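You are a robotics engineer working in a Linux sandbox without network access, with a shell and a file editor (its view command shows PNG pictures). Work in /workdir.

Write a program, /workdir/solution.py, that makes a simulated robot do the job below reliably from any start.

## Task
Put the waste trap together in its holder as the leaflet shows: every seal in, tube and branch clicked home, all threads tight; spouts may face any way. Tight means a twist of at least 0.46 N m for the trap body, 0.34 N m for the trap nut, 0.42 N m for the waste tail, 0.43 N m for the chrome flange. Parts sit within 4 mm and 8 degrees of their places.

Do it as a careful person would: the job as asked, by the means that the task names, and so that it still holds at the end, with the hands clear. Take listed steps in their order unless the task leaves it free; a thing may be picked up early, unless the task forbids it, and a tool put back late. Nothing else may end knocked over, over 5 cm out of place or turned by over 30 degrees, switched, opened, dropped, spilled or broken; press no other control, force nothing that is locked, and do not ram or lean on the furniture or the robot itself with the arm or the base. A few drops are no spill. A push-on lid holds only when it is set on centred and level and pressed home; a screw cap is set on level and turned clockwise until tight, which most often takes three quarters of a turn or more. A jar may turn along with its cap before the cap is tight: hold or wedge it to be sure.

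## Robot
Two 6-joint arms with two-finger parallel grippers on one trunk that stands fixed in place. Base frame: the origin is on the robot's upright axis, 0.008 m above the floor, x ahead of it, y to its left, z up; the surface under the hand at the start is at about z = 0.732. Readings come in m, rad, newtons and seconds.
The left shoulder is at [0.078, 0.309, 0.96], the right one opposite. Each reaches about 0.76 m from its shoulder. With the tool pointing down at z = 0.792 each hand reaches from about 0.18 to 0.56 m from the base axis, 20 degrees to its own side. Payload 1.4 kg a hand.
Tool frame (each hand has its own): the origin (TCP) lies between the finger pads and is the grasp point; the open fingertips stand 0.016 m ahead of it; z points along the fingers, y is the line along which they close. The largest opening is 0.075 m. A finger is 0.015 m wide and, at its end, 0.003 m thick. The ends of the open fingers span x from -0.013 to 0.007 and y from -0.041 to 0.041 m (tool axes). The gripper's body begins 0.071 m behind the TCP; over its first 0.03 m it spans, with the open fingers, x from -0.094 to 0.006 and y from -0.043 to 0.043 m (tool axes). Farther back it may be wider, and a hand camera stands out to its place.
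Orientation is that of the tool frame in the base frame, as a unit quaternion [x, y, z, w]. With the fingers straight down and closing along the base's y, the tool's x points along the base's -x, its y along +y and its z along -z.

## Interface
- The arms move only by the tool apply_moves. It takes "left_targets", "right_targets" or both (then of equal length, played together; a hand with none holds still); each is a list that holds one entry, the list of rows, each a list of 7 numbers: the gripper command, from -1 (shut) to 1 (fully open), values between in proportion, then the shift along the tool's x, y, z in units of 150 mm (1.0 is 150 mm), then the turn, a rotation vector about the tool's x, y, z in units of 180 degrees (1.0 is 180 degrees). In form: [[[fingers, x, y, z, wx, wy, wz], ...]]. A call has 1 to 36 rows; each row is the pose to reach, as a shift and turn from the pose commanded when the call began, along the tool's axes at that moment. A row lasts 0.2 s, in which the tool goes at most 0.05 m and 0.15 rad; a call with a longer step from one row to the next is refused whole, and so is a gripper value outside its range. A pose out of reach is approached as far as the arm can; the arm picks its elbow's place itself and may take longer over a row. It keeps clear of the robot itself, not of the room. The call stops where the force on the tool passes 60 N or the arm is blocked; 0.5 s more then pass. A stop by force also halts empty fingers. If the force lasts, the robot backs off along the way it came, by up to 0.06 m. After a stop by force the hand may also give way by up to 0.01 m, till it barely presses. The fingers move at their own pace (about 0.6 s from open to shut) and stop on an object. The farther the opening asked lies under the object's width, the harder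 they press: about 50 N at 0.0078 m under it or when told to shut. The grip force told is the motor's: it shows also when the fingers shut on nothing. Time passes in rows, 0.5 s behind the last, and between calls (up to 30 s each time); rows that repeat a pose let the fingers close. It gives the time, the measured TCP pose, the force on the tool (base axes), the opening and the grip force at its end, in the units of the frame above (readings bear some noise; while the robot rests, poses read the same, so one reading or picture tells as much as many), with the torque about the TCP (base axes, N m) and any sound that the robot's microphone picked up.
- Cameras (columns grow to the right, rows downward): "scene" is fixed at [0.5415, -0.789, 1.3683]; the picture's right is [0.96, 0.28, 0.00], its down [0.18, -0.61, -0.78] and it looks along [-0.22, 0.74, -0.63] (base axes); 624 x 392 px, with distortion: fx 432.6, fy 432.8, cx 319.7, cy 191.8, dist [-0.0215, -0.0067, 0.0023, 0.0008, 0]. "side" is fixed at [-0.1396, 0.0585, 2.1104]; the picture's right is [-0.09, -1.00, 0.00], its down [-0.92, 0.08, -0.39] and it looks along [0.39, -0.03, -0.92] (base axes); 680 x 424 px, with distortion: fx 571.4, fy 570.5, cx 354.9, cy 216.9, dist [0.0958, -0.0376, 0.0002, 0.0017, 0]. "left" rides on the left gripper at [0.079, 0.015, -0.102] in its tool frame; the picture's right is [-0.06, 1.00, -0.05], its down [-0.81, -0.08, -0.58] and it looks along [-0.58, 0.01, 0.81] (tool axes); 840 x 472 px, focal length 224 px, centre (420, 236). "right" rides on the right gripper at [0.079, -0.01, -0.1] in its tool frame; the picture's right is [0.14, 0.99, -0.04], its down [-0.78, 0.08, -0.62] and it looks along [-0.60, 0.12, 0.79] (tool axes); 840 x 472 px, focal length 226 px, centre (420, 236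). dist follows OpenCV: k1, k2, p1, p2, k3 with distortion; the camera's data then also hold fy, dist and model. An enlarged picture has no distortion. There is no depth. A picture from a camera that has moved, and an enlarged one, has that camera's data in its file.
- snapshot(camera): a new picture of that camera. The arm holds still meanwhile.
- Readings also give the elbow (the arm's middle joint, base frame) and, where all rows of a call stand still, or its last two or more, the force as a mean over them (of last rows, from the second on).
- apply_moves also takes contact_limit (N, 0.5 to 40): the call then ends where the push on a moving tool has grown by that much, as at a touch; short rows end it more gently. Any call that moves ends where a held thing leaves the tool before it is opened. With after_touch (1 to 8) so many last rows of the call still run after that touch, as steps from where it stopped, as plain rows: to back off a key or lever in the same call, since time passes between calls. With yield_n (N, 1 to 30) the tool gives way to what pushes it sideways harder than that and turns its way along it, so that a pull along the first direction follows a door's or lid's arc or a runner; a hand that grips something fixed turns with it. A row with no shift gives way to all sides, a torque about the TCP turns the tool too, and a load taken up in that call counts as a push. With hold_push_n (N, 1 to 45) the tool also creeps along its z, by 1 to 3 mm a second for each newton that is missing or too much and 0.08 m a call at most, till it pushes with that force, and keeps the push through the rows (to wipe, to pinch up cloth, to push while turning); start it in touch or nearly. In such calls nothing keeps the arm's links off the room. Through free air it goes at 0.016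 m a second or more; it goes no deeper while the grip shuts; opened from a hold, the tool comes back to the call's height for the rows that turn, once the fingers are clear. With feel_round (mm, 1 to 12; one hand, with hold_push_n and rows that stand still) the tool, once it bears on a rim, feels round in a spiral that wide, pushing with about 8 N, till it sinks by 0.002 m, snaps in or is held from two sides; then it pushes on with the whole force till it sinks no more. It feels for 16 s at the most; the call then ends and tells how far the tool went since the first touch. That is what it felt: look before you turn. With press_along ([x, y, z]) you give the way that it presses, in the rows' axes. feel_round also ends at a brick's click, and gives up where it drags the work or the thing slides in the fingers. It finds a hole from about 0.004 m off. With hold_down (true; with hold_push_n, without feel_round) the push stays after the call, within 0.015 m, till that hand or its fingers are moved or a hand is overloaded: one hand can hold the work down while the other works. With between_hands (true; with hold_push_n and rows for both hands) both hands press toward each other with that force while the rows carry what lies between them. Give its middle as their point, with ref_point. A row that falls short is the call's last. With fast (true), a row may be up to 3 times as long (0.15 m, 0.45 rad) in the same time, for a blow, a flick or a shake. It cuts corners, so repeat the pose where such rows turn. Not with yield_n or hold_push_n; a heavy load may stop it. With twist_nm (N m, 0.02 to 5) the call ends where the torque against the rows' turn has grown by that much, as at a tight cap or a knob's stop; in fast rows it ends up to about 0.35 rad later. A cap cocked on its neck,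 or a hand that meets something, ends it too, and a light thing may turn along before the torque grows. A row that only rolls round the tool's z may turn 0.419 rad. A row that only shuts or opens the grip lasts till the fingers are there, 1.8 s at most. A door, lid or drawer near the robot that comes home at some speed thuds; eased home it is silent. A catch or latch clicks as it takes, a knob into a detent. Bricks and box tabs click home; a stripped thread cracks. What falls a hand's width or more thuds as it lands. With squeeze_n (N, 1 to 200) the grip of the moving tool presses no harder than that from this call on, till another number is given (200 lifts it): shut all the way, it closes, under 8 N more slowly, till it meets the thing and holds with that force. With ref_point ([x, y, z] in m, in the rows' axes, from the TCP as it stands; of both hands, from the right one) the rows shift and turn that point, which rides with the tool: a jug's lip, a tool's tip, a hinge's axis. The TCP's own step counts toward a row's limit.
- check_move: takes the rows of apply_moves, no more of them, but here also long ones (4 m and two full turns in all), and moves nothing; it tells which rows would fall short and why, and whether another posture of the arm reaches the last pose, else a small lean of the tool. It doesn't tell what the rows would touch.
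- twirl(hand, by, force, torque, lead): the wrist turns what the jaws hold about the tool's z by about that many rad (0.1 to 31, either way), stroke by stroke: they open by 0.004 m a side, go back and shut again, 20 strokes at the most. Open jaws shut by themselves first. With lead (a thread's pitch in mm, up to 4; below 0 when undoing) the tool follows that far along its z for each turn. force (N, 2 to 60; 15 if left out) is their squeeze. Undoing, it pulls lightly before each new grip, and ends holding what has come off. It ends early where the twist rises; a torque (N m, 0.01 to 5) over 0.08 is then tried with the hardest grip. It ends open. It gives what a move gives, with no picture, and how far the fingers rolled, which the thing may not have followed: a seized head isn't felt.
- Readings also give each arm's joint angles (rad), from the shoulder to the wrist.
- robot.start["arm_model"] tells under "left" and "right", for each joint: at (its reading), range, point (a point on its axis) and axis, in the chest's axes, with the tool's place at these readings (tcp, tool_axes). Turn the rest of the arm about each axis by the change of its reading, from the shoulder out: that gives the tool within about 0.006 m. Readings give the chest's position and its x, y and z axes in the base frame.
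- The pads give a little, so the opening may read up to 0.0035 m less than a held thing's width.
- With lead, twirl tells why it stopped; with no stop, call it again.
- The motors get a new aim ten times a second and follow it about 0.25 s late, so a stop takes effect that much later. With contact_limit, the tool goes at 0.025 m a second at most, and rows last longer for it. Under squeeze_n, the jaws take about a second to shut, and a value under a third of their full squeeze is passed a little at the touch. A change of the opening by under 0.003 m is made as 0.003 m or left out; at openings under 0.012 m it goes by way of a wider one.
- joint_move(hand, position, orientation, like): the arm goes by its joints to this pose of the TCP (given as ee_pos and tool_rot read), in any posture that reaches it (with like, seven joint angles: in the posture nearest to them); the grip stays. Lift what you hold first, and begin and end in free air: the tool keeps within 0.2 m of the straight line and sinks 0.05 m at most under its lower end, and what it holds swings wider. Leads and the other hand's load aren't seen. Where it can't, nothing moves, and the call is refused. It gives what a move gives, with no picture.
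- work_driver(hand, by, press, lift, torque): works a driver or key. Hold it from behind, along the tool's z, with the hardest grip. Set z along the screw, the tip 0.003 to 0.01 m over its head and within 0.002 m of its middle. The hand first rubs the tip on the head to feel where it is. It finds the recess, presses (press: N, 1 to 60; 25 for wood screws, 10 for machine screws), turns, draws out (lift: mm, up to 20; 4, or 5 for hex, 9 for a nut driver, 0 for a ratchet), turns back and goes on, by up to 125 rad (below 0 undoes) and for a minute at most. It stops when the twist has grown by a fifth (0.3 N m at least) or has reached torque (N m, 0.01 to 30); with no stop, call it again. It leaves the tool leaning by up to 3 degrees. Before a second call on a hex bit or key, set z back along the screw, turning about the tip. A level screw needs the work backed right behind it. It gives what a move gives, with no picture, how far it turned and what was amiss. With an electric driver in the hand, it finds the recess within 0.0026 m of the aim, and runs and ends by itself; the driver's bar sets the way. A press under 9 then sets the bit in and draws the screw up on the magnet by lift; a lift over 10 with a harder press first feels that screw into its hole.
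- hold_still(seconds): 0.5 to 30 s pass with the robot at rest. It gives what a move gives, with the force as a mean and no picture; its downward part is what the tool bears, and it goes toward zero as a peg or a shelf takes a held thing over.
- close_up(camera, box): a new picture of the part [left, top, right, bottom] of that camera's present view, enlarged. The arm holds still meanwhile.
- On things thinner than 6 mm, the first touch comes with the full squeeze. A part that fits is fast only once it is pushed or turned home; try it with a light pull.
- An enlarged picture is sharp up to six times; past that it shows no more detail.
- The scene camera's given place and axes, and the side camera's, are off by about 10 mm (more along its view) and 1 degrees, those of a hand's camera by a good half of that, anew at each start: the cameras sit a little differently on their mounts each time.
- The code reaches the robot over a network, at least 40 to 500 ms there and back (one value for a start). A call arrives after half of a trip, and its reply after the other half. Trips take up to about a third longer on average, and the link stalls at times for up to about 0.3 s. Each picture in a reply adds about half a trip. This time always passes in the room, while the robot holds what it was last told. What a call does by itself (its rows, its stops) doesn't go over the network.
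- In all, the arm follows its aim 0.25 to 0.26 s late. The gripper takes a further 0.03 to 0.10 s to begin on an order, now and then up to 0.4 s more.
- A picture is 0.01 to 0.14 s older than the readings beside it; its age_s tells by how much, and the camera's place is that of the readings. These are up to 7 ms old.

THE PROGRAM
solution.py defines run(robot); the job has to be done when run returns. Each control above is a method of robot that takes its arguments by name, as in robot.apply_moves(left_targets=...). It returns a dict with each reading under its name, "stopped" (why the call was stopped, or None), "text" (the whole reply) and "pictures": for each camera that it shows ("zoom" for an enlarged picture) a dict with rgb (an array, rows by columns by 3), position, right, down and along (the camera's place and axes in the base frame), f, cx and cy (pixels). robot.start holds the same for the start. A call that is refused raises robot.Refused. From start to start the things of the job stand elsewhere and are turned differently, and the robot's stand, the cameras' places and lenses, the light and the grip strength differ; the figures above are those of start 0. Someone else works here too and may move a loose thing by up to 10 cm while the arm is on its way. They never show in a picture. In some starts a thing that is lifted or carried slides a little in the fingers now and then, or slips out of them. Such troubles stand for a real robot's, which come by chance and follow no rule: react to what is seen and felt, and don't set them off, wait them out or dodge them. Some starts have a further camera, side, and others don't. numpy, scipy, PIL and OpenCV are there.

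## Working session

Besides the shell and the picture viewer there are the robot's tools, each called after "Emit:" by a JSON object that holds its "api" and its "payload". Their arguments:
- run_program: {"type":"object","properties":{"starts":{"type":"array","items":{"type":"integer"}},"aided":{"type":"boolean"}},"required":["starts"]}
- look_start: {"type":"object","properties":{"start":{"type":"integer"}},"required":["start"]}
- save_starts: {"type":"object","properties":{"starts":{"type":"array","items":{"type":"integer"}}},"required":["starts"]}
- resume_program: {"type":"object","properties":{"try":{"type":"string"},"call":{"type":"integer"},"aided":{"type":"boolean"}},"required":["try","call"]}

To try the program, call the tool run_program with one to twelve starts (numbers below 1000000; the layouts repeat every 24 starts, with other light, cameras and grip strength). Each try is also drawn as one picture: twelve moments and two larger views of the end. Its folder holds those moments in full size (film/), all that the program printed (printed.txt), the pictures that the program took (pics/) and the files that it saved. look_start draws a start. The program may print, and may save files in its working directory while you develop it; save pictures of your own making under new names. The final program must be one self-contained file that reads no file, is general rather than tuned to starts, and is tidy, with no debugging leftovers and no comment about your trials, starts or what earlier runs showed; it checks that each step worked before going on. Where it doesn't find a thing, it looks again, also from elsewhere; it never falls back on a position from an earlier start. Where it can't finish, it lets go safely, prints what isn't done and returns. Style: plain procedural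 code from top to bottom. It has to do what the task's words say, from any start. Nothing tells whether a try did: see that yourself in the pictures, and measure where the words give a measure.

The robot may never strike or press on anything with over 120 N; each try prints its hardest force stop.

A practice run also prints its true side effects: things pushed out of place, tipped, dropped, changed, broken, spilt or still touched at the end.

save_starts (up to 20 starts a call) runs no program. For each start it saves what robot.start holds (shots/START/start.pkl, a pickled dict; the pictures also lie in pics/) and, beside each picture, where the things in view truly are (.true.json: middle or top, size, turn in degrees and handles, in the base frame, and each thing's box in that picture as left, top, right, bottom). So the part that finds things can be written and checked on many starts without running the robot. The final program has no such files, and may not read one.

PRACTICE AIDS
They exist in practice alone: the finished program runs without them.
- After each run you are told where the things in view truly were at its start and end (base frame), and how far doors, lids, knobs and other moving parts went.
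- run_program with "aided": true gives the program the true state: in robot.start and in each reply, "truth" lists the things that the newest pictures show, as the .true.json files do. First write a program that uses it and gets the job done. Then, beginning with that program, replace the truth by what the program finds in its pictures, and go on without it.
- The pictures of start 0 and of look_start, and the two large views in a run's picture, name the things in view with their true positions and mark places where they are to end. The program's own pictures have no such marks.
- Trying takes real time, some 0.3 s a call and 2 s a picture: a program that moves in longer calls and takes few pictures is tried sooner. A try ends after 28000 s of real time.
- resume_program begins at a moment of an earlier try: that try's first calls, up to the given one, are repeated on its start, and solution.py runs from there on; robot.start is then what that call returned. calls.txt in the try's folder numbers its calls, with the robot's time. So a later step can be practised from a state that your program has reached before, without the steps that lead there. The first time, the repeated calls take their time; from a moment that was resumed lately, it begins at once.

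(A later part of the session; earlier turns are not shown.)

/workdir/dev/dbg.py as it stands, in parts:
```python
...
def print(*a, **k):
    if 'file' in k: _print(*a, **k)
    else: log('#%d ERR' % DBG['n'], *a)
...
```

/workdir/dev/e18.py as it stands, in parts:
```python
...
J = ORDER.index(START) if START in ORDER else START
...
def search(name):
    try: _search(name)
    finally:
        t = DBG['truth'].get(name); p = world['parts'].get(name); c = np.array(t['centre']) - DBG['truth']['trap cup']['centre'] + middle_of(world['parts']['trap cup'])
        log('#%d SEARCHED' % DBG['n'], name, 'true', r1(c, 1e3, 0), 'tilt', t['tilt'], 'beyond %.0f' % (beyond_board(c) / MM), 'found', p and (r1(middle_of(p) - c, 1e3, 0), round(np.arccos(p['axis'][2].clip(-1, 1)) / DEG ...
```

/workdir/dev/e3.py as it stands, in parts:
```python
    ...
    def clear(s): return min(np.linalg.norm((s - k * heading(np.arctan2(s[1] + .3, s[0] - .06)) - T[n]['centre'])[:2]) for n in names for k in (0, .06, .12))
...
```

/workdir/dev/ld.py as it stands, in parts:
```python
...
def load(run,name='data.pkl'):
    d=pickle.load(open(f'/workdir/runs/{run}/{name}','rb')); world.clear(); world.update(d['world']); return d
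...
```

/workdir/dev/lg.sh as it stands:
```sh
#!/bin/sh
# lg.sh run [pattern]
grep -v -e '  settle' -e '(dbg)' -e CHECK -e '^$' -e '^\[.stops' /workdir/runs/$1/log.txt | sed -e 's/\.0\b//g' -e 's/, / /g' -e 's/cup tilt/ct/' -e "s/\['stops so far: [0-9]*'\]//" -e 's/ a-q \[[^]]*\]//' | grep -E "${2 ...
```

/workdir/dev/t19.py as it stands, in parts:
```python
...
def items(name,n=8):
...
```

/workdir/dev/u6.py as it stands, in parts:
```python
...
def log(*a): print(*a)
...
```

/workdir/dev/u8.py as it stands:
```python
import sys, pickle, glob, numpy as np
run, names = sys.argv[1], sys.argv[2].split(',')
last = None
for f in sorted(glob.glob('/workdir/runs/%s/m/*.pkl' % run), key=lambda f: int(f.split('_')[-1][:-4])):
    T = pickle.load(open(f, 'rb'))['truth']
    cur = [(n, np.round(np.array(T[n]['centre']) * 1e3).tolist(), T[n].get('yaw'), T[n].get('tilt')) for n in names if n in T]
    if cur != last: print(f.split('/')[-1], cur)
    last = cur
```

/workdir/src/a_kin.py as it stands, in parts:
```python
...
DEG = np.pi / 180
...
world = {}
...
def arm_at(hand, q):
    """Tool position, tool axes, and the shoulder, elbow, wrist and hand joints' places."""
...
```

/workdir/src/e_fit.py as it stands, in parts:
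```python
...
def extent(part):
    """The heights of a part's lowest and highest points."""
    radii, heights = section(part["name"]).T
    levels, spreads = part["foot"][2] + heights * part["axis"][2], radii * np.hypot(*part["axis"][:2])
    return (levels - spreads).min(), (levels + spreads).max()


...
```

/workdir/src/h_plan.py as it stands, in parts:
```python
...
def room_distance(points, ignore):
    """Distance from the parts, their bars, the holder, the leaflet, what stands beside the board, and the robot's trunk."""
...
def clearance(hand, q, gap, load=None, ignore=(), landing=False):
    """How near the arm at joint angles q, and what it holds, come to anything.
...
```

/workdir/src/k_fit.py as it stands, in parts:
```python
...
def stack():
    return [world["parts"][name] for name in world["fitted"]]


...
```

```bash
cd /workdir && cat src/g_find.py
```

```text
# ---------------------------------------------------------------- finding the board and the parts

CELL = 1.5 * MM
WORK_AREA = np.array([[0.14, -0.58], [0.84, 0.62]])


def cell_places(area, z=0.0):
    x, y = (np.arange(low, high, CELL, dtype=np.float32) for low, high in area.T)
    return np.stack(np.broadcast_arrays(x[:, None], y, np.float32(z)), -1)


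def from_above(view, picture, area, z):
    """A picture laid onto the level plane at height z, as cells of the area (rows along x)."""
    steps = np.array([[0, CELL, 0], [CELL, 0, 0], [*area[0], z] - view["place"]]) @ view["axes"]
    lens = np.array([[view["f"], 0, view["centre"][0]], [0, view["f"], view["centre"][1]], [0, 0, 1]])
    size = [len(np.arange(low, high, CELL)) for low, high in area.T[::-1]]
    return cv2.warpPerspective(picture, lens @ steps.T, size, flags=cv2.INTER_LINEAR | cv2.WARP_INVERSE_MAP,
                               borderMode=cv2.BORDER_REPLICATE)


def view_weights(views, area, z):
    """How much each view counts for each cell: near and steep views count most."""
    weights = []
    for view in views:
        sight = cell_places(area, z) - np.float32(view["place"])
        distance = np.linalg.norm(sight, axis=-1)
        shown = from_above(view, np.pad(clear_of_hand(view)[4:-4, 4:-4], 4), area, z) * (sight @ view["axes"][:, 2] > 0)
        weights.append(shown * (sight[..., 2] / distance) ** 2 * np.minimum(0.25 / distance, 1))
    return np.float32(weights / (np.sum(weights, axis=0) + 0.05))


def greenness(view):
    red, green, blue = np.moveaxis(cv2.GaussianBlur(np.float32(view["rgb"]), (0, 0), 0.7), -1, 0)
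    return np.clip((np.log((green + 10) / (red + 10)) - 0.24) / 0.12, 0, 1) * (green > 0.85 * blue)


def green_share(views, area, z):
    """For each cell at height z, the share of the views that see the green board behind it."""
    return sum(weight * from_above(view, greenness(view), area, z) for view, weight in zip(views, view_weights(views, area, z)))


def level_edges(views, weights, area, z):
    """The edges on which the views agree at height z, as cosine and sine of their doubled direction."""
    total = 0
    for view, weight in zip(views, weights):
        flat = cv2.GaussianBlur(np.float32(from_above(view, view["rgb"], area, z)), (0, 0), 0.6)
        dx, dy = cv2.Scharr(flat, -1, 0, 1), cv2.Scharr(flat, -1, 1, 0)
        xx, xy, yy = (np.einsum("ijk,ijk->ij", a, b) for a, b in ((dx, dx), (dx, dy), (dy, dy)))
        total = total + np.stack([xx - yy, 2 * xy]) * (weight / (xx + yy + (32 * 14) ** 2))
    return total


def open_rims(name, flipped):
    """Radius, height and visible share of the rims that a standing part shows from above."""
    corners = section(name)
    ways = heading(np.arange(12) * np.pi / 6) * 0.6 + UP * (-0.8 if flipped else 0.8)
    sight = (corners @ [[1, 0, 0], [0, 0, 1]])[:, None] + np.arange(0.5, 60)[:, None, None, None] * MM * ways
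    shares = 1 - inside_part(solid(name, np.zeros(3)), sight).any(0).mean(1)
    return [(radius, height_of(name) - height if flipped else height, share)
            for (radius, height), share in zip(corners, shares) if radius > 5 * MM and share > 0.3]


def standing_scores(views, area, feet, flipped=False):
    """For each (name, height of its lower end), a map of how well its rims fit the edges about each cell."""
    weights, levels = view_weights(views, area, feet[0][1] + 0.03), {}
    x, y = np.mgrid[-22:23, -22:23] * CELL
    for name, foot in feet:
        total, mass = 0, 0
        for radius, height, share in open_rims(name, flipped):
            level = round((foot + height) / (3 * MM))
            if level not in levels:
                levels[level] = level_edges(views, weights, area, level * 3 * MM)
            band = share * np.clip(1 - np.abs(np.hypot(x, y) - radius) / CELL, 0, 1)
            total += sum(cv2.filter2D(edges, -1, band * wave(2 * np.arctan2(y, x))) for edges, wave in zip(levels[level], (np.cos, np.sin)))
            mass += share * band.sum()
        yield total / np.float32(mass)


def peaks(score, area, count):
    """The places and values of a map's highest local maxima."""
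    rows, columns = np.nonzero((score == cv2.dilate(score, np.ones((15, 15)))) & (score > 0))
    best = np.argsort(-score[rows, columns])[:count]
    return [(area[0] + CELL * np.array([rows[i], columns[i]]), score[rows[i], columns[i]]) for i in best]


def board_outline(views, z):
    green = cv2.morphologyEx(np.uint8(green_share(views, WORK_AREA, z) > 0.35), cv2.MORPH_OPEN, np.ones((7, 7)))
    outline = max(cv2.findContours(green, cv2.RETR_EXTERNAL, cv2.CHAIN_APPROX_SIMPLE)[0], key=cv2.contourArea)
    return WORK_AREA[0] + CELL * cv2.boxPoints(cv2.minAreaRect(outline))[:, ::-1]


def find_board(views):
    """The board's middle, axes and height; the height is the one at which the seals on their bars are sharpest."""
    heights = np.arange(0.723, 0.785, 3 * MM)
    corners = board_outline(views, heights.mean())
    area = np.array([corners.min(0) - 0.05, corners.max(0) + 0.05])
    scores = [score.max() for score in standing_scores(views, area, [(name, z + BAR_HEIGHT) for z in heights for name in RINGS])]
    z = heights[ndimage.gaussian_filter1d(np.reshape(scores, (len(heights), -1)).sum(1), 1).argmax()]
    corners = board_outline(views, z)
    along = unit(np.r_[max(np.diff(corners, axis=0), key=np.linalg.norm), 0])
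    along *= np.sign(along[1])
    world["board"] = dict(centre=np.r_[corners.mean(0), z], axes=np.transpose([np.cross(along, UP), along, UP]), area=area)


def best_views(views, part, count):
    """The views that show a part from nearest by and most steeply."""
    def worth(view):
        sight, box = view["place"] - middle_of(part), box_around(part, 0)
        return np.mean(in_picture(view, box) & ~behind_hand(view, box)) ** 3 * sight[2] / (sight @ sight)

    return [view for view in sorted(views, key=worth, reverse=True)[:count] if worth(view) > 0.1]


def sample(view, picture, points, *more):
    pixels = np.clip(np.round(project(view, points)), 0, np.array(view["rgb"].shape[1::-1]) - 1).astype(int)
    return picture[(pixels[..., 1], pixels[..., 0], *more)]


def tint(colours):
    """Red against green, blue against green, and brightness, all as logarithms."""
    red, green, blue = np.moveaxis(np.log(np.float32(colours) + 10), -1, 0)
    return np.stack([np.clip(red - green, -1.0, 1.3), np.maximum(blue - green, -1.2), green], -1)


def likeness(name, colours):
    """From 0 to 1, how much the colours look like the part."""
    mean, spread = np.float32(TINTS.get(name, WHITE))
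    return np.exp(-0.5 * (((tint(colours) - mean) / spread) ** 2).sum(-1))


def colour_match(name, views, points):
    return np.mean([likeness(name, sample(view, view["rgb"], points)) for view in views], axis=0)


def points_within(part):
    cache = world.setdefault("within", {})
    if part["name"] not in cache:
        points = np.random.default_rng(0).uniform([-0.03, -0.03, 0], [0.03, 0.03, 0.07], (30000, 3))
        cache[part["name"]] = points[inside_part(solid(part["name"], np.zeros(3)), points)][:120]
    return part["foot"] + cache[part["name"]] @ [*across_axes(part["axis"]), part["axis"]]


def edge_match(part, views, shifts):
    """For each shift of a part, how well its edges cover those in the views."""
    total = np.zeros(len(shifts))
    for view in views:
        if "maps" not in view:
            view["maps"] = np.stack([np.int8(127 * one) for one in edge_maps(view, 1.0)], -1)
        points, directions = visible_edges(part, view, spacing=3 * MM)
        if len(points):
            total += sample(view, view["maps"], points + shifts[:, None], direction_bins(view, points, directions)).mean(1) / 127
    return total / len(views)


def judge(part, views, step=CELL):
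    """Shift a guess to where it fits best, and score it by its rims, its other edges and its colour."""
    steps = step * np.arange(-3, 4)
    shifts = np.stack(np.meshgrid(steps, steps, [-2 * MM, 0, 2 * MM]), -1).reshape(-1, 3)
    edges = edge_match(part, views, shifts)
    part = moved(part, shifts[edges.argmax()])
    colour = colour_match(part["name"], views, points_within(part)).mean()
    return dict(part, score=(part.get("rims", 3 * edges.max()) + 3 * edges.max()) * colour)


def board_height():
    return world["board"]["centre"][2]


def beyond_board(points):
    """How far points lie outside the board's outline; negative inside."""
    offset = (points - world["board"]["centre"]) @ world["board"]["axes"]
    return (np.abs(offset[..., :2]) - BOARD_HALF).max(-1)


def standing_guesses(feet, views, area, flipped=False):
    guesses = []
    for (name, z), scores in zip(feet, standing_scores(views, area, feet, flipped)):
        ranked = []
        for place, rims in peaks(scores, area, 40):
            guess = dict(solid(name, [*place, z + flipped * height_of(name)], -UP if flipped else UP), rims=rims)
            near = best_views(views, guess, 6)
            if near and beyond_board(guess["foot"]) < (0.08 if z < board_height() else 0.04):
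                ranked.append((rims * colour_match(name, near, points_within(guess)).mean(), guess, near))
        guesses += [judge(guess, near) for _, guess, near in sorted(ranked, key=lambda entry: -entry[0])[:6]]
    return guesses


def toppled(name, place, azimuth, tilt):
    """A part that rests on the board with its middle over a place and its top tilted toward the azimuth."""
    part = solid(name, np.zeros(3), np.sin(tilt) * heading(azimuth) + np.cos(tilt) * UP)
    return moved(part, np.r_[place[:2] - middle_of(part)[:2], board_height() - extent(part)[0]])


def lying_guesses(name, views, area, known):
    """Guesses for a part that lies on its side, where its colour shows and no known part is."""
    tilts = np.multiply(TOPPLED.get(name, [90]), DEG)
    cells = cell_places(area, middle_of(toppled(name, UP, 0.0, tilts[0]))[2])
    match = sum(weight * colour_match(name, [view], cells) for view, weight in zip(views, view_weights(views, area, cells[0, 0, 2])))
    match *= beyond_board(cells) < 0.03
    for shape in (shape for part in known for shape in cylinders_of(part)):
        match *= cylinder_distance(cells, *shape) > 3 * MM
    guesses = []
    for place, _ in peaks(cv2.GaussianBlur(np.float32(match), (0, 0), 8), area, 5):
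        tries = [toppled(name, place, angle * DEG, tilt) for angle in range(0, 180 if name == "dip tube" else 360, 12) for tilt in tilts]
        near = best_views(views, tries[0], 5)
        if near:
            best = max((judge(guess, near, 2 * CELL) for guess in tries), key=lambda guess: guess["score"])
            tries = [moved(best, along * best["axis"] * [1, 1, 0], UP * angle * DEG)
                     for angle in (-8, -4, 0, 4, 8) for along in (-0.008, 0, 0.008)]
            guesses.append(max((judge(guess, near) for guess in tries), key=lambda guess: guess["score"]))
    return guesses


def share_out(guesses, known):
    """Choose among the guesses so that each part has its own place and the scores add up highest."""
    def same_place(one, other):
        return np.linalg.norm((middle_of(one) - middle_of(other))[:2]) < 0.033

    sites, names = [], sorted({guess["name"] for guess in guesses})
    for guess in sorted(guesses, key=lambda guess: -guess["score"]):
        if not any(same_place(guess, part) for part in known):
            site = next((site for site in sites if same_place(guess, next(iter(site.values())))), None)
            if site is None:
                sites.append(site := {})
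            site.setdefault(guess["name"], guess)
    scores = np.reshape([site[name]["score"] if name in site else 0 for site in sites for name in names], (len(sites), len(names)))
    return [sites[i][names[j]] for i, j in zip(*linear_sum_assignment(-scores)) if scores[i, j] > 0.08]


def with_spout(part, views):
    """Add the direction of a part's spout: the one in which all views show its colour."""
    views, (first, second) = best_views(views, part, 6), across_axes(part["axis"])
    if part["name"] not in SPOUTS or not views:
        return part
    height, radius, reach = SPOUTS[part["name"]]
    angles = np.arange(0, 360, 5)[:, None] * DEG
    ways = np.cos(angles) * first + np.sin(angles) * second
    points = np.array([part["foot"] + far * ways + (height + up * radius) * part["axis"] + aside * radius * np.cross(part["axis"], ways)
                       for far in np.linspace(0.032, reach - 0.002, 5) for aside, up in ((0, 0), (-0.7, 0), (0.7, 0), (0, 0.7), (0, -0.7))])
    match = np.sort([colour_match(part["name"], [view], points) for view in views], axis=0)[:4].mean((0, 1))
    return dict(part, spout=ways[ndimage.gaussian_filter1d(match, 1, mode="wrap").argmax()])


def find_parts(views):
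    area = world["board"]["area"]
    feet = [(name, board_height() + BAR_HEIGHT * (name in RINGS)) for name in SECTIONS if name != "dip tube"]
    parts = [with_spout(part, views) for part in share_out(standing_guesses(feet, views, area), [])]
    parts += share_out(lying_guesses("dip tube", views, area, parts), parts)
    world["parts"] = {part["name"]: part for part in parts}
    world["bars"] = [part for part in parts if part["name"] in RINGS]
```

```bash
cd /workdir && sh dev/lg.sh 042_start64 '.' 170 | awk '/#39[0-9]|#40[0-9]/{f=1} /#44[0-9]/{f=0} /#55[0-9]/{f=1} /#59[0-9]/{f=0} /#68[0-9]/{f=1} /#770/{f=0} f' | grep -v -E 'stroke|proof|press aim|joint'; python3 dev/u8.py 042_start64 'trap cup,basin stopper' | tail -16
```

```text
#395 picked gap 40.1 off [-0.2 0.6 -0.6] [-0.4 -1.2 0.2]
#396 TEXT heard: thud
#396 TEST drop from [435 149 238]
#397 ERR Mishap: the hose branch slipped out of the fingers.
  guesses [([576 106 760] [-0.4 0.9 0.1] 1.17) ([563 141 798] [0 0 -1] 0.33) ([456 65 734] [0 0 1] 0.31) ([524 -4 766] [-1 0.2 0.1] 0.26)]
#404 SEARCHED hose branch true [555 126 761] tilt 82 beyond -27 found ([11 6 3] 82)
#404 PICK hose branch left lean -35 0 t 754
#413 TEXT stopped in row 4 (left hand): the held thing left the tool; the commanded pose is now the measured one
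#414 ERR Mishap: the hose branch slipped out of the fingers.
  guesses [([566 112 760] [-0.2 1 0.1] 1.18) ([644 148 734] [0 0 1] 0.28) ([565 130 732] [0 0 1] 0.25) ([466 63 742] [0 0 1] 0.24)]
#421 SEARCHED hose branch true [548 135 761] tilt 82 beyond -34 found ([11 4 3] 82)
#421 PICK hose branch left lean 45 0 t 787
#431 ERR Mishap: the grasp missed the hose branch.
#431 PICK hose branch left lean -35 0 t 804
#438 picked gap 39.4 off [1.4 0.2 1.5] [0.3 -0.9 0.2]
#550 ERR Mishap: the overflow collar slipped out of the fingers.
  guesses [([533 -15 742] [0 0 1] 0.94) ([536 -15 736] [0 0 1] 0.73) ([430 124 772] [-1 0.2 0] 0.13) ([450 77 744] [0 0 1] 0.13)]
#557 SEARCHED overflow collar true [525 -19 750] tilt 0 beyond -60 found ([8 4 2] 0)
#557 PICK overflow collar left lean 25 0 t 1057
#568 TEXT stopped in row 3 (left hand): the held thing left the tool; the commanded pose is now the measured one
#569 ERR Mishap: the overflow collar slipped out of the fingers.
  guesses [([531 -13 742] [0 0 1] 0.94) ([532 -13 736] [0 0 1] 0.61) ([649 -55 736] [0 0 1] 0.18) ([555 99 772] [1 -0.1 0] 0.18)]
#578 SEARCHED overflow collar true [522 -15 750] tilt 0 beyond -63 found ([9 2 2] 0)
#578 PICK overflow collar left lean 25 0 t 1108
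#589 picked gap 49.6 off [1.9 0.1 -1.8] [0.4 -0.1 -0.2]
#684 picked gap 12.9 off [0.3 -0.1 -1.7] [-0.3 0.1 0.2]
#685 TEXT stopped in row 4 (left hand): the held thing left the tool; the commanded pose is now the measured one
#685 TEST drop from [356 110 231]
#686 ERR Mishap: the basin stopper slipped out of the fingers.
  guesses [([286 133 767] [0.7 -0.2 -0.7] 0.71) ([294 130 772] [0 0 -1] 0.26) ([297 130 746] [0 0 1] 0.2) ([294 134 734] [0 0 1] 0.19)]
#693 SEARCHED basin stopper true [294 131 754] tilt 131 beyond -57 found ([2 -1 4] 131)
#693 PICK basin stopper right lean 95 0 t 1334
#696 TEXT the right forearm leant on something up to 8 N
#698 TEXT the right forearm leant on something up to 10 N
#700 TEXT the right forearm leant on something up to 9 N
#702 TEXT the right forearm leant on something up to 24 N
#703 TEXT the right forearm leant on something up to 17 N
#704 TEXT the right forearm leant on something up to 14 N
#704 TEXT stopped in row 2 (right hand): the arm was blocked (forearm on something outside); the commanded pose is now the measured one
#705 TEXT the right forearm leant on something up to 5 N
#705 ERR Mishap: the grasp missed the basin stopper.
#705 PICK basin stopper left lean 105 0 t 1361
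#714 ERR Mishap: the grasp missed the basin stopper.
#714 PICK basin stopper right lean 110 0 t 1383
#726 picked gap 21.8 off [-1.5 0.2 1.6] [0.8 2.2 2]
#735 PICK basin stopper right lean 45 0 t 1423
#737 ERR Mishap: the basin stopper is not where it was.
  guesses [([399 -51 742] [0 0 1] 0.67) ([401 -52 736] [0 0 1] 0.39) ([399 -54 770] [0 0 -1] 0.26) ([393 -45 765] [0.6 -0.4 -0.7] 0.23)]
#743 SEARCHED basin stopper true [394 -53 746] tilt 0 beyond -153 found ([5 3 10] 0)
#743 PICK basin stopper left lean 30 0 t 1437
#751 picked gap 12.6 off [0.6 -0.4 -1] [1.2 -1.1 -0.6]
#753 ERR Mishap: the trap does not stand as it did.
#762 RIGHT 14
701_163.pkl [('trap cup', [462.0, 60.0, 781.0], -89.0, 12), ('basin stopper', [299.0, 125.0, 764.0], -153.0, 131)]
710_164.pkl [('trap cup', [462.0, 61.0, 784.0], -88.0, 15), ('basin stopper', [299.0, 125.0, 764.0], -153.0, 131)]
717_165.pkl [('trap cup', [463.0, 60.0, 784.0], -89.0, 14), ('basin stopper', [298.0, 122.0, 764.0], -161.0, 131)]
726_182.pkl [('trap cup', [463.0, 60.0, 784.0], -89.0, 14), ('basin stopper', [298.0, 122.0, 810.0], -162.0, 130)]
728_183.pkl [('trap cup', [463.0, 60.0, 784.0], -89.0, 14), ('basin stopper', [385.0, -39.0, 802.0], 57.0, 80)]
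737_184.pkl [('trap cup', [463.0, 60.0, 784.0], -89.0, 14), ('basin stopper', [403.0, -57.0, 764.0], 83.0, 0)]
751_194.pkl [('trap cup', [463.0, 60.0, 784.0], -89.0, 14), ('basin stopper', [403.0, -55.0, 805.0], 84.0, 1)]
753_195.pkl [('trap cup', [463.0, 60.0, 784.0], -89.0, 14), ('basin stopper', [459.0, 58.0, 1019.0], 96.0, 12)]
755_197.pkl [('trap cup', [463.0, 60.0, 784.0], -89.0, 14), ('basin stopper', [367.0, -40.0, 796.0], 84.0, 0)]
764_198.pkl [('trap cup', [463.0, 60.0, 784.0], -89.0, 14), ('basin stopper', [365.0, -40.0, 764.0], 83.0, 0)]
770_247.pkl [('trap cup', [458.0, 58.0, 776.0], -90.0, 0), ('basin stopper', [365.0, -40.0, 764.0], 83.0, 0)]
778_297.pkl [('trap cup', [458.0, 58.0, 776.0], -90.0, 0), ('basin stopper', [365.0, -42.0, 806.0], 83.0, 2)]
780_298.pkl [('trap cup', [458.0, 58.0, 776.0], -90.0, 0), ('basin stopper', [457.0, 62.0, 1019.0], 104.0, 12)]
784_300.pkl [('trap cup', [458.0, 58.0, 776.0], -90.0, 0), ('basin stopper', [459.0, 58.0, 997.0], 104.0, 10)]
791_302.pkl [('trap cup', [459.0, 58.0, 776.0], -90.0, 1), ('basin stopper', [461.0, 57.0, 988.0], 105.0, 1)]
802_303.pkl [('trap cup', [459.0, 58.0, 776.0], -90.0, 0), ('basin stopper', [459.0, 58.0, 982.0], 105.0, 0)]
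```

```bash
cd /workdir && sh dev/lg.sh 042_start50 '.' 190 | awk '/PICK waste/{f=1} f' | head -14;  sh dev/lg.sh 042_start65 '.' 190 | awk '/#21[0-9]/{f=1} f' | head -12; sh dev/lg.sh 042_start55 'guesses|SEARCHED|ERR' 190 | head -50
```

```text
#404 PICK waste tail left lean 25 0 t 744
#411 picked gap 37.8 off [-0 -0.1 1.3] [0.4 0.8 -0.2]
#412 TEXT heard: thud
#412 TEST drop from [376 107 291]
#413 ERR Mishap: the waste tail slipped out of the fingers.
  guesses [([473 -61 764] [0.9 0.3 0] 0.75) ([458 -18 767] [-0.9 -0.3 -0.2] 0.64) ([324 87 782] [0 0 -1] 0.57) ([443 -38 740] [0 0 1] 0.43)]
#420 SEARCHED waste tail true [325 94 757] tilt 180 beyond -110 found ([168 -148 6] 90)
#420 PICK waste tail right lean 100 0 t 781
#424 ERR Mishap: the waste tail is not where it was.
  guesses [([631 -35 765] [-0.1 1 -0.2] 0.39) ([589 101 764] [0.3 -1 0] 0.36) ([542 32 730] [0 0 1] 0.28) ([539 32 740] [0 0 1] 0.23)]
#430 SEARCHED waste tail true [325 94 757] tilt 180 beyond -110 found ([304 -109 3] 104)
#430 ERR Mishap: the waste tail is out of reach.
#430 ERR Mishap: the waste tail is out of reach.
#430 ERR Mishap: the waste tail is out of reach.
#210 TEST drop from [500 -48 205]
#211 ERR Mishap: the dip tube slipped out of the fingers.
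#216 on trap dip tube [1.2 -1.5] 1 0.17 oh -0.7 T [36 141 -123] t90 ct0
#219 on trap dip tube [4.9 -28.2] 2 0.1 oh -1000 T [36 141 -123] t90 ct0
  guesses [([384 -39 735] [0 0 1] 0.53) ([602 -173 767] [0.2 1 0] 0.38) ([391 -36 749] [0 0 1] 0.34) ([391 -36 819] [0 0 -1] 0.29)]
#225 SEARCHED dip tube true [553 96 760] tilt 90 beyond -130 found ([55 -234 7] 90)
#233 ENDS [0.09000000357627869 0.05999999865889549]
#233 PICK dip tube right lean 80 0 t 527
#244 ERR Mishap: the grasp missed the dip tube.
#244 PICK dip tube right lean -50 0 t 551
#246 ERR Mishap: the dip tube cannot be gripped as planned.
#246 PICK dip tube right lean -85 0 t 559
#95 ERR Mishap: the grasp missed the trap body.
#97 ERR Mishap: the trap body is not where it was.
  guesses [([412 -190 745] [0 0 1] 0.59) ([408 -187 739] [0 0 1] 0.46) ([387 -166 780] [0.7 -0.7 0] 0.17) ([409 -178 810] [0 0 -1] 0.16)]
#103 SEARCHED trap body true [410 -178 775] tilt 0 beyond -167 found ([2 -12 2] 0)
#186 ERR Mishap: the dip tube slipped out of the fingers.
  guesses [([398 104 765] [1 -0.1 0] 0.59) ([470 -104 745] [0 0 1] 0.58) ([470 -104 815] [0 0 -1] 0.53) ([470 -104 739] [0 0 1] 0.46)]
#193 SEARCHED dip tube true [469 -111 779] tilt 0 beyond -102 found ([-36 213 -14] 90)
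#197 ERR Mishap: the dip tube is not where it was.
  guesses [([480 88 735] [0 0 1] 0.36) ([479 91 749] [0 0 1] 0.29) ([479 91 819] [0 0 -1] 0.26) ([419 7 737] [0 0 1] 0.17)]
  guesses [([581 143 765] [-0.1 1 0] 0.37) ([481 91 735] [0 0 1] 0.33) ([486 249 767] [-0.2 1 0] 0.21) ([479 89 749] [0 0 1] 0.2)]
#209 SEARCHED dip tube true [469 -111 779] tilt 0 beyond -102 found ([108 289 -14] 90)
#211 ERR Mishap: the dip tube is not where it was.
  guesses [([485 92 735] [0 0 1] 0.25) ([449 250 765] [0.8 0.6 0] 0.19) ([495 100 745] [0 0 1] 0.16) ([470 290 739] [0 0 1] 0.14)]
  guesses [([484 95 735] [0 0 1] 0.27) ([457 283 737] [0 0 1] 0.26) ([481 88 745] [0 0 1] 0.24) ([497 277 761] [0.2 1 0] 0.23)]
  guesses [([580 150 763] [-0.1 1 0] 0.37) ([473 297 747] [0 0 1] 0.15) ([473 297 819] [0 0 -1] 0.15) ([475 297 735] [0 0 1] 0.15)]
#229 SEARCHED dip tube true [469 -111 779] tilt 0 beyond -102 found ([108 296 -16] 90)
#231 ERR Mishap: the dip tube is not where it was.
  guesses [([484 91 735] [0 0 1] 0.22) ([495 93 747] [0 0 1] 0.17) ([495 93 817] [0 0 -1] 0.15) ([461 44 763] [0.2 1 0] 0.14)]
  guesses [([484 95 735] [0 0 1] 0.29) ([457 283 737] [0 0 1] 0.26) ([481 88 745] [0 0 1] 0.26) ([481 88 815] [0 0 -1] 0.23)]
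  guesses [([580 151 765] [-0.1 1 0] 0.25) ([473 296 819] [0 0 -1] 0.17) ([473 296 749] [0 0 1] 0.16) ([478 296 735] [0 0 1] 0.15)]
#249 SEARCHED dip tube true [469 -111 779] tilt 0 beyond -102 found ([108 297 -14] 90)
#251 ERR Mishap: the dip tube is not where it was.
  guesses [([486 97 737] [0 0 1] 0.24) ([492 90 749] [0 0 1] 0.16) ([609 18 735] [0 0 1] 0.15) ([482 33 763] [-0.4 0.9 0] 0.14)]
  guesses [([482 97 735] [0 0 1] 0.28) ([457 283 737] [0 0 1] 0.26) ([481 88 745] [0 0 1] 0.25) ([481 88 815] [0 0 -1] 0.22)]
  guesses [([580 150 763] [-0.1 1 0] 0.17) ([472 296 749] [0 0 1] 0.16) ([472 296 819] [0 0 -1] 0.16) ([470 300 739] [0 0 1] 0.13)]
  guesses [([484 265 761] [-0.7 0.7 0] 0.19) ([400 -26 767] [-0.1 1 0] 0.14) ([495 77 763] [-0.8 0.5 0] 0.13) ([406 12 749] [0 0 1] 0.13)]
  guesses [([471 -104 745] [0 0 1] 0.59) ([471 -104 815] [0 0 -1] 0.57) ([471 -104 739] [0 0 1] 0.48) ([595 -20 759] [-0.1 1 0] 0.2)]
#282 SEARCHED dip tube true [469 -111 779] tilt 0 beyond -102 found ([2 7 1] 0)
#416 ERR Mishap: the red pipe seal does not sit in its place.
#426 ERR Mishap: the grasp missed the red pipe seal.
#505 ERR Mishap: the trap nut slipped out of the fingers.
  guesses [([332 -106 745] [0 0 1] 0.68) ([468 72 772] [-0.8 0.5 0] 0.53) ([442 10 773] [0 0 -1] 0.33) ([331 -106 769] [0 0 -1] 0.31)]
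#514 SEARCHED trap nut true [330 -106 755] tilt 0 beyond -105 found ([2 0 2] 0)
#632 ERR Mishap: the waste tail slipped out of the fingers.
  guesses [([548 203 749] [0 0 1] 0.35) ([548 203 787] [0 0 -1] 0.26) ([552 227 778] [0 -1 -0.2] 0.23) ([588 -13 770] [0.1 1 0] 0.22)]
#639 SEARCHED waste tail true [559 208 760] tilt 143 beyond 17 found ([-11 -4 10] 0)
#641 ERR Mishap: the waste tail is not where it was.
  guesses [([549 208 739] [0 0 1] 0.31) ([545 197 787] [0 0 -1] 0.3) ([548 202 747] [0 0 1] 0.27) ([591 145 776] [-1 -0.1 -0.2] 0.25)]
#647 SEARCHED waste tail true [559 208 760] tilt 143 beyond 17 found ([-10 0 0] 0)
#649 ERR Mishap: the waste tail is not where it was.
  guesses [([545 197 787] [0 0 -1] 0.29) ([548 202 747] [0 0 1] 0.28) ([546 202 735] [0 0 1] 0.25) ([603 76 735] [0 0 1] 0.21)]
#655 SEARCHED waste tail true [559 208 760] tilt 143 beyond 17 found ([-14 -10 6] 180)
#661 ERR Mishap: the waste tail is not where it was.
  guesses [([548 203 745] [0 0 1] 0.27) ([545 197 787] [0 0 -1] 0.21) ([548 203 739] [0 0 1] 0.2) ([611 106 735] [0 0 1] 0.18)]
#668 SEARCHED waste tail true [559 208 760] tilt 143 beyond 17 found ([-11 -4 6] 0)
#670 ERR Mishap: the waste tail is not where it was.
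  guesses [([591 143 776] [-1 -0.1 -0.2] 0.29) ([545 200 735] [0 0 1] 0.24) ([545 197 787] [0 0 -1] 0.21) ([609 71 735] [0 0 1] 0.2)]
#676 SEARCHED waste tail true [559 208 760] tilt 143 beyond 17 found ([12 -67 11] 104)
#678 ERR Mishap: the waste tail is not where it was.
  guesses [([546 202 735] [0 0 1] 0.31) ([550 199 791] [0 0 -1] 0.28) ([549 203 747] [0 0 1] 0.23) ([554 -10 776] [1 0.1 0] 0.21)]
```

```bash
cd /workdir && grep -c 'leant' runs/0[34]*/log.txt | grep -v ':0'; python3 - <<'EOF'
import glob,re
from collections import defaultdict
d=defaultdict(list)
for f in sorted(glob.glob('/workdir/runs/042_*/log.txt')):
    g=None
    for l in open(f):
        if l.startswith('  guesses'): g=eval(l[10:])
        if 'SEARCHED' in l and g and 'found (' in l:
            name=re.search(r'SEARCHED (.*) true',l).group(1); e=eval(l.split('found ')[1])[0]
            if sum(x*x for x in e)**.5<25: d[name].append(g[0][2])
            g=None
for k,v in d.items(): print(k,sorted(v))
EOF
cat src/e_fit.py | sed -n 1,110p; cat dev/u6.py; cat dev/ld.py
```

```text
runs/042_start50/log.txt:7
runs/042_start64/log.txt:7
black cup seal [0.22, 0.25, 0.38, 0.4, 0.54]
red pipe seal [0.4, 0.85, 0.92, 1.0]
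hose branch [0.39, 0.88, 1.02, 1.1, 1.17, 1.18]
overflow collar [0.44, 0.94, 0.94, 1.0]
basin stopper [0.46, 0.62, 0.67, 0.71]
dip tube [0.59, 0.59, 0.82]
trap nut [0.68, 1.37, 1.53]
trap body [0.31, 0.43, 0.59, 0.7, 0.79]
yellow slip ring [0.44, 1.1, 1.13, 1.4]
blue washer [0.75, 0.9, 0.99, 1.23]
orange sink seal [0.67, 0.69, 0.92, 1.35]
waste tail [0.2, 0.27, 0.29, 0.31, 0.31, 0.35, 1.05]
chrome flange [0.75, 1.08, 1.34]


def section(name):
    return np.array(SECTIONS[name], float) * MM


def height_of(name):
    return section(name)[:, 1].max()


def radius_of(name):
    return section(name)[:, 0].max()


def solid(name, foot, axis=UP):
    return dict(name=name, foot=np.array(foot, float), axis=np.array(axis, float), spout=np.zeros(3))


def middle_of(part):
    return part["foot"] + part["axis"] * height_of(part["name"]) / 2


def top_of(part):
    return part["foot"] + part["axis"] * height_of(part["name"])


def extent(part):
    """The heights of a part's lowest and highest points."""
    radii, heights = section(part["name"]).T
    levels, spreads = part["foot"][2] + heights * part["axis"][2], radii * np.hypot(*part["axis"][:2])
    return (levels - spreads).min(), (levels + spreads).max()


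def is_lying(part):
    return abs(part["axis"][2]) < 0.7


def turned_over(part):
    return dict(part, foot=top_of(part), axis=-part["axis"])


def across_axes(axis):
    first = unit(np.cross(axis, [0.6, 0.8, 0.0] if abs(axis[2]) > 0.5 else UP))
    return first, np.cross(axis, first)


def box_around(part, margin):
    first, second = across_axes(part["axis"])
    angles = np.arange(8)[:, None] * np.pi / 4
    rim = (radius_of(part["name"]) + margin) * (np.cos(angles) * first + np.sin(angles) * second)
    return part["foot"] + np.r_[rim - margin * part["axis"], rim + (height_of(part["name"]) + margin) * part["axis"]]


def cylinders_of(part):
    """Cylinders (foot, axis, radius, length) that enclose a part and its spout."""
    shapes = [(part["foot"], part["axis"], radius_of(part["name"]), height_of(part["name"]))]
    if part["spout"].any():
        height, radius, reach = SPOUTS[part["name"]]
        shapes.append((part["foot"] + height * part["axis"] + 0.02 * part["spout"], part["spout"], radius, reach - 0.02))
    return shapes


def cylinder_distance(points, foot, axis, radius, length):
    offset = points - foot
    along = offset @ axis
    out = np.sqrt(np.maximum(np.einsum("...i,...i", offset, offset) - along ** 2, 0)) - radius
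    beyond = np.abs(along - length / 2) - length / 2
    return np.hypot(np.maximum(out, 0), np.maximum(beyond, 0)) + np.minimum(np.maximum(out, beyond), 0)


# ---------------------------------------------------------------- fitting a part's edges to a picture

def inside_part(part, points):
    filled = world.setdefault("filled", {})
    if part["name"] not in filled:
        corners = np.int32(np.round(section(part["name"]) / (0.1 * MM)))
        filled[part["name"]] = cv2.erode(cv2.fillPoly(np.zeros((800, 400), np.uint8), [corners + 2], 1), np.ones((5, 5))) > 0
    offset = points - part["foot"]
    height = offset @ part["axis"]
    radius = np.sqrt(np.maximum((offset ** 2).sum(-1) - height ** 2, 0))
    return filled[part["name"]][np.clip(height * 1e4 + 2.5, 0, 799).astype(int), np.clip(radius * 1e4 + 2.5, 5, 399).astype(int)]


def behind_hand(view, points):
    position, axes, _ = arm_at(view["hand"], view["q"])
    start = (points - position) @ axes
    way = (view["place"] - position) @ axes - start
    half = view["gap"] / 2
    pieces = [[(0, -side, 0, -half), (0, side, 0.35, half + 0.009), (1, 0, 0, 0.008), (0, 0, 1, 0.017), (-1, 0, 1, 0.019)]
              for side in (-1, 1)]
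    pieces.append([(0, 0, 1, -0.055), (1, 0, 0, 0.014), (0, 1, 0, 0.07), (0, -1, 0, 0.07), (-1, 0, 0, 0.1)])
    hidden = np.zeros(len(points), bool)
    for planes in map(np.array, pieces):
        slope = way @ planes[:, :3].T
        meet = (planes[:, 3] - start @ planes[:, :3].T) / np.where(np.abs(slope) < 1e-9, 1e-9, slope)
        hidden |= np.where(slope < 0, meet, 0).max(1) < np.where(slope >= 0, meet, 1).min(1)
    return hidden


def in_picture(view, points, border=3):
    pixels = project(view, points)
    return ((pixels > border) & (pixels < np.array(view["rgb"].shape[1::-1]) - 1 - border)).all(-1)


def visible_edges(part, view, others=(), spacing=1.5 * MM):
    """Points on the part's rims and flanks that the view can show, and the edges' directions there."""
    corners, axis = section(part["name"]), part["axis"]
    eye = view["place"] - part["foot"]
    toward = unit(eye - (eye @ axis) * axis)
    sideways, points, directions = np.cross(axis, toward), [], []
exec(open('/workdir/dev/ld.py').read())
def log(*a): print(*a)
def r1(v, k=1, d=1): return np.round(np.asarray(v) * k, d).tolist()
ims=[]
for a in sys.argv[2:]:
  run,ns=a.split(':')
  for n in ns.split(','):
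    views,w,T=pickle.load(open(f'/workdir/runs/{run}/views{n}.pkl','rb')); world.clear(); world.update(w); world.setdefault('refuted',[]); views=[unpack(v) for v in views]
    name=[k for k in SECTIONS if sys.argv[1] in k][0]; c=np.array(T[name]['centre'])-T['trap cup']['centre']+middle_of(world['parts']['trap cup'])
    t=time.time(); f=find_again(name,views,np.array([c[:2]-.15,c[:2]+.15])); print(run,n,'true',c,T[name]['tilt'],[(middle_of(p),p['score']) for p in f],'%.1fs'%(time.time()-t))
    for v in views[:3]:
        im=draw(v,f,rad=0) if f else v['rgb'].copy(); u=np.clip(project(v,c),[80,80],[760,392]).astype(int); ims.append(cv2.resize(im[u[1]-80:u[1]+80,u[0]-80:u[0]+80],None,fx=1.5,fy=1.5))
mont('/workdir/dev/a.png',ims,6)
import glob,pickle,sys,os
for _f in sorted(glob.glob('/workdir/src/[a-y]_*.py')): exec(compile(open(_f).read(),_f,'exec'))
np.set_printoptions(precision=3,suppress=True,linewidth=200)
def load(run,name='data.pkl'):
    d=pickle.load(open(f'/workdir/runs/{run}/{name}','rb')); world.clear(); world.update(d['world']); return d
def mont(out,ims,cols,sc=1,labels=None):
    ims=[cv2.resize(i,None,fx=sc,fy=sc,interpolation=cv2.INTER_AREA) for i in ims]
    H=max(i.shape[0] for i in ims);W=max(i.shape[1] for i in ims)
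    g=np.zeros((-(-len(ims)//cols)*H,cols*W,3),np.uint8)
    for k,i in enumerate(ims):
        y,x=k//cols*H,k%cols*W; g[y:y+i.shape[0],x:x+i.shape[1]]=i
        cv2.putText(g,str(labels[k] if labels else k),(x+3,y+14),0,.45,(255,0,255),1)
    cv2.imwrite(out,g[:,:,::-1])
def draw(view,parts,others=(),im=None,col=(255,0,0),rad=1):
    im=view['rgb'].copy() if im is None else im
    P,_=group_edges(parts,view,others)
    for u in project(view,P): cv2.circle(im,(int(round(u[0]*16)),int(round(u[1]*16))),rad*16 if rad else 6,col,-1,cv2.LINE_AA,4)
    return im
def tsolid(t):
    c=np.array([*t['centre'][:2],t['foot_top_z'][0]])
    if t['name'] in('trap body','hose branch','overflow collar'): c=c-heading(t['yaw']*DEG)*(t['size'][0]-t['size'][1])/2
    return solid(t['name'],c)
def unpack(v):
    if v['rgb'].ndim<3: v['rgb']=cv2.imdecode(v['rgb'],1)
    return v
sys.path.insert(0,'/workdir/dev'); import truth as TR, time
def survey_data(s):
    d=load(f'008_start{s}'); f=pickle.load(open(f'/workdir/runs/008_start{s}/fit.pkl','rb'))
    for h in HANDS: world[h]['fit']=f[h]
    T=TR.truth(s); T.update(d['truth'])
    return [locate_camera(unpack(v)) for v in d['views']],T
def rigid(A,B,scale=False):
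    a,b=A.mean(0),B.mean(0); U,S,Vt=np.linalg.svd((B-b).T@(A-a)); D=np.eye(len(a)); D[-1,-1]=np.linalg.det(U@Vt); R=U@D@Vt
    k=(S*np.diag(D)).sum()/((A-a)**2).sum() if scale else 1
    return k*R,b-k*R@a
def top_map(views,parts,area=None):
    area=world['board']['area'] if area is None else area; z=board_height()+.014
    w=view_weights(views,area,z)**2; w/=w.sum(0)+1e-6; im=np.uint8(sum(a[...,None]*from_above(v,v['rgb'],area,z) for v,a in zip(views,w)))
    u=lambda p:tuple(int(x) for x in np.round((p[:2]-area[0])/CELL)[::-1])
    for p in parts:
        if abs(p['axis'][2])>.7: cv2.circle(im,u(p['foot']),int(radius_of(p['name'])/CELL)+2,(255,0,255),1)
        else: cv2.line(im,u(p['foot']),u(p['foot']+p['axis']*height_of(p['name'])),(255,0,0),2)
        if p['spout'].any(): cv2.line(im,u(p['foot']),u(p['foot']+.05*p['spout']),(255,0,0),2)
        if 'bar' in p: cv2.line(im,u(p['foot']-.035*p['bar']),u(p['foot']+.035*p['bar']),(255,0,0),1)
        cv2.putText(im,p['name'].split()[0 if p['name'] in RINGS else -1][:4]+'%.0f'%(100*p.get('score',0)),u(middle_of(p)+[.045,-.035,0]),0,.5,(255,255,0),1)
    return im
def found(s):
    world.clear(); world.update(pickle.load(open(f'/workdir/runs/008_start{s}/world.pkl','rb')))
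    world['bars']=[p for p in world['parts'].values() if p['name'] in RINGS]
    for h in HANDS: world[h]['load']=None
```

```bash
cd /workdir && sh dev/lg.sh 042_start50 '.' 150 | grep -B6 -A3 leant | head -40; cat > /tmp/t1.py <<'EOF'
exec(open('/workdir/dev/ld.py').read())
for run,n,ck in [('042_start64',697,None),('042_start64',701,None)]+[('042_start50',int(a),None) for a in sys.argv[1:]]:
    cks=sorted(int(os.path.basename(f)[2:-4]) for f in glob.glob(f'/workdir/runs/{run}/ck*.pkl')); ck=max(c for c in cks if c<n)
    world.clear(); world.update(pickle.load(open(f'/workdir/runs/{run}/ck{ck}.pkl','rb'))[1])
    f=sorted(glob.glob(f'/workdir/runs/{run}/m/{n:03d}_*.pkl'))
    if not f: print('none',n); continue
    d=pickle.load(open(f[0],'rb')); v=d['view']; h=v['hand']; p,A,J=arm_at(h,v['q'])
    print(run,n,h,'q',v['q']/DEG,'\n joints',J.ravel(),'tcp',p,'clear',clearance(h,v['q'],.05)); c=world['parts']['trap cup']['foot']; print(' cup',c,'top',max(extent(s)[1] for s in stack()))
    for t in np.linspace(0,1,9): pt=J[1]+(J[2]-J[1])*t; print('   t %.2f'%t,pt,'dist %.0f'%(1e3*room_distance(pt,())))
EOF
python3 /tmp/t1.py
```

```text
    proof -27.8 0.57 [0.6 -0.9 2.7] T [1 0 -12] t0 ct0 yaws [-80]
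    proof -29.5 0.78 [0.2 -1.2 3.8] T [0 0 -12] t0 ct0 yaws [-80]
    proof -31.4 1.04 [1.5 -1.8 3.6] T [0 -0 -12] t0 ct0 yaws [-80]
RESULT trap body T [0 -0 -12] t0 ct0 seat 12.5 t 311 01:45:21
#142 ENDS [0.05999999865889549 0.5400000214576721]
#142 PICK dip tube left lean 65 0 t 320
#145 TEXT the left forearm leant on something up to 6 N
#146 TEXT the left forearm leant on something up to 8 N
#147 TEXT the left forearm leant on something up to 11 N
#148 TEXT the left forearm leant on something up to 14 N
#149 TEXT the left forearm leant on something up to 17 N
#150 TEXT the left forearm leant on something up to 21 N
#151 TEXT the left forearm leant on something up to 25 N
#151 TEXT stopped in row 2 (left hand): the arm was blocked (forearm on something outside); the commanded pose is now the measured one
#152 ERR Mishap: the grasp missed the dip tube.
#152 PICK dip tube left lean 85 0 t 337
042_start64 697 right q [44.734 49.503 84.747 30.902 42.363 77.237] 
 joints [ 0.074 -0.286  0.96   0.217 -0.145  1.131  0.371  0.008  1.003  0.385  0.022  0.932] tcp [0.294 0.134 0.839] clear 0.007868383304774684
 cup [0.453 0.064 0.74 ] top 0.9691430114495012
   t 0.00 [ 0.217 -0.145  1.131] dist 272
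   t 0.12 [ 0.236 -0.126  1.115] dist 260
   t 0.25 [ 0.255 -0.106  1.099] dist 251
   t 0.38 [ 0.275 -0.087  1.083] dist 238
   t 0.50 [ 0.294 -0.068  1.067] dist 206
   t 0.62 [ 0.313 -0.049  1.051] dist 175
   t 0.75 [ 0.333 -0.03   1.035] dist 144
   t 0.88 [ 0.352 -0.011  1.019] dist 113
   t 1.00 [0.371 0.008 1.003] dist 82
042_start64 701 right q [44.456 49.274 89.944 22.528 43.608 82.063] 
 joints [ 0.074 -0.286  0.96   0.217 -0.146  1.132  0.364 -0.002  0.986  0.38   0.014  0.916] tcp [0.294 0.134 0.828] clear 0.011900194264830008
 cup [0.453 0.064 0.74 ] top 0.9691430114495012
   t 0.00 [ 0.217 -0.146  1.132] dist 273
   t 0.12 [ 0.235 -0.128  1.114] dist 259
   t 0.25 [ 0.254 -0.11   1.096] dist 247
   t 0.38 [ 0.272 -0.092  1.077] dist 237
   t 0.50 [ 0.29  -0.074  1.059] dist 208
   t 0.62 [ 0.309 -0.056  1.041] dist 177
   t 0.75 [ 0.327 -0.038  1.023] dist 147
   t 0.88 [ 0.345 -0.02   1.004] dist 117
   t 1.00 [ 0.364 -0.002  0.986] dist 88
```

```bash
cd /workdir && ls runs/042_start50/m | grep -E '^1[45]' | tr '\n' ' '; grep -A14 '#142 PICK' runs/042_start50/log.txt | grep settle; python3 /tmp/t1.py 144 | tail -12; python3 dev/u8.py 042_start50 'trap cup,dip tube,trap body' | sed -n 1,30p | grep -E '^1[3-6]'; cat runs/042_start50/printed.txt | tail -20 | cut -c1-600
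```

```text
141_28.pkl 142_29.pkl 144_30.pkl 155_31.pkl   settle 6 [5.7, -0.2, 13.9] [2.9, -0.3, 18.4]
  settle 1 [0.7, -1.4, 3.1] [-0.6, 0.2, -1.4]
042_start50 144 left q [  0.425  67.057  49.622  85.791 -16.902  -9.325] 
 joints [0.08  0.3   0.96  0.323 0.302 1.063 0.569 0.304 1.007 0.541 0.304 0.938] tcp [0.441 0.248 0.81 ] clear 0.028514931360446437
 cup [0.443 0.066 0.737] top 0.8423036964924013
   t 0.00 [0.323 0.302 1.063] dist 251
   t 0.12 [0.354 0.302 1.056] dist 265
   t 0.25 [0.385 0.302 1.049] dist 273
   t 0.38 [0.415 0.303 1.042] dist 253
   t 0.50 [0.446 0.303 1.035] dist 224
   t 0.62 [0.477 0.303 1.028] dist 194
   t 0.75 [0.507 0.303 1.021] dist 164
   t 0.88 [0.538 0.304 1.014] dist 135
   t 1.00 [0.569 0.304 1.007] dist 105
138_26.pkl [('trap cup', [446.0, 57.0, 768.0], -80.0, 0), ('dip tube', [420.0, 234.0, 758.0], 95.0, 90), ('trap body', [435.0, 54.0, 815.0], -165.0, 0)]
160_32.pkl [('trap cup', [446.0, 57.0, 768.0], -80.0, 0), ('dip tube', [422.0, 234.0, 805.0], 95.0, 90), ('trap body', [436.0, 55.0, 815.0], -165.0, 0)]
162_33.pkl [('trap cup', [446.0, 57.0, 768.0], -80.0, 0), ('dip tube', [368.0, -40.0, 788.0], -62.0, 90), ('trap body', [436.0, 55.0, 815.0], -165.0, 0)]
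```

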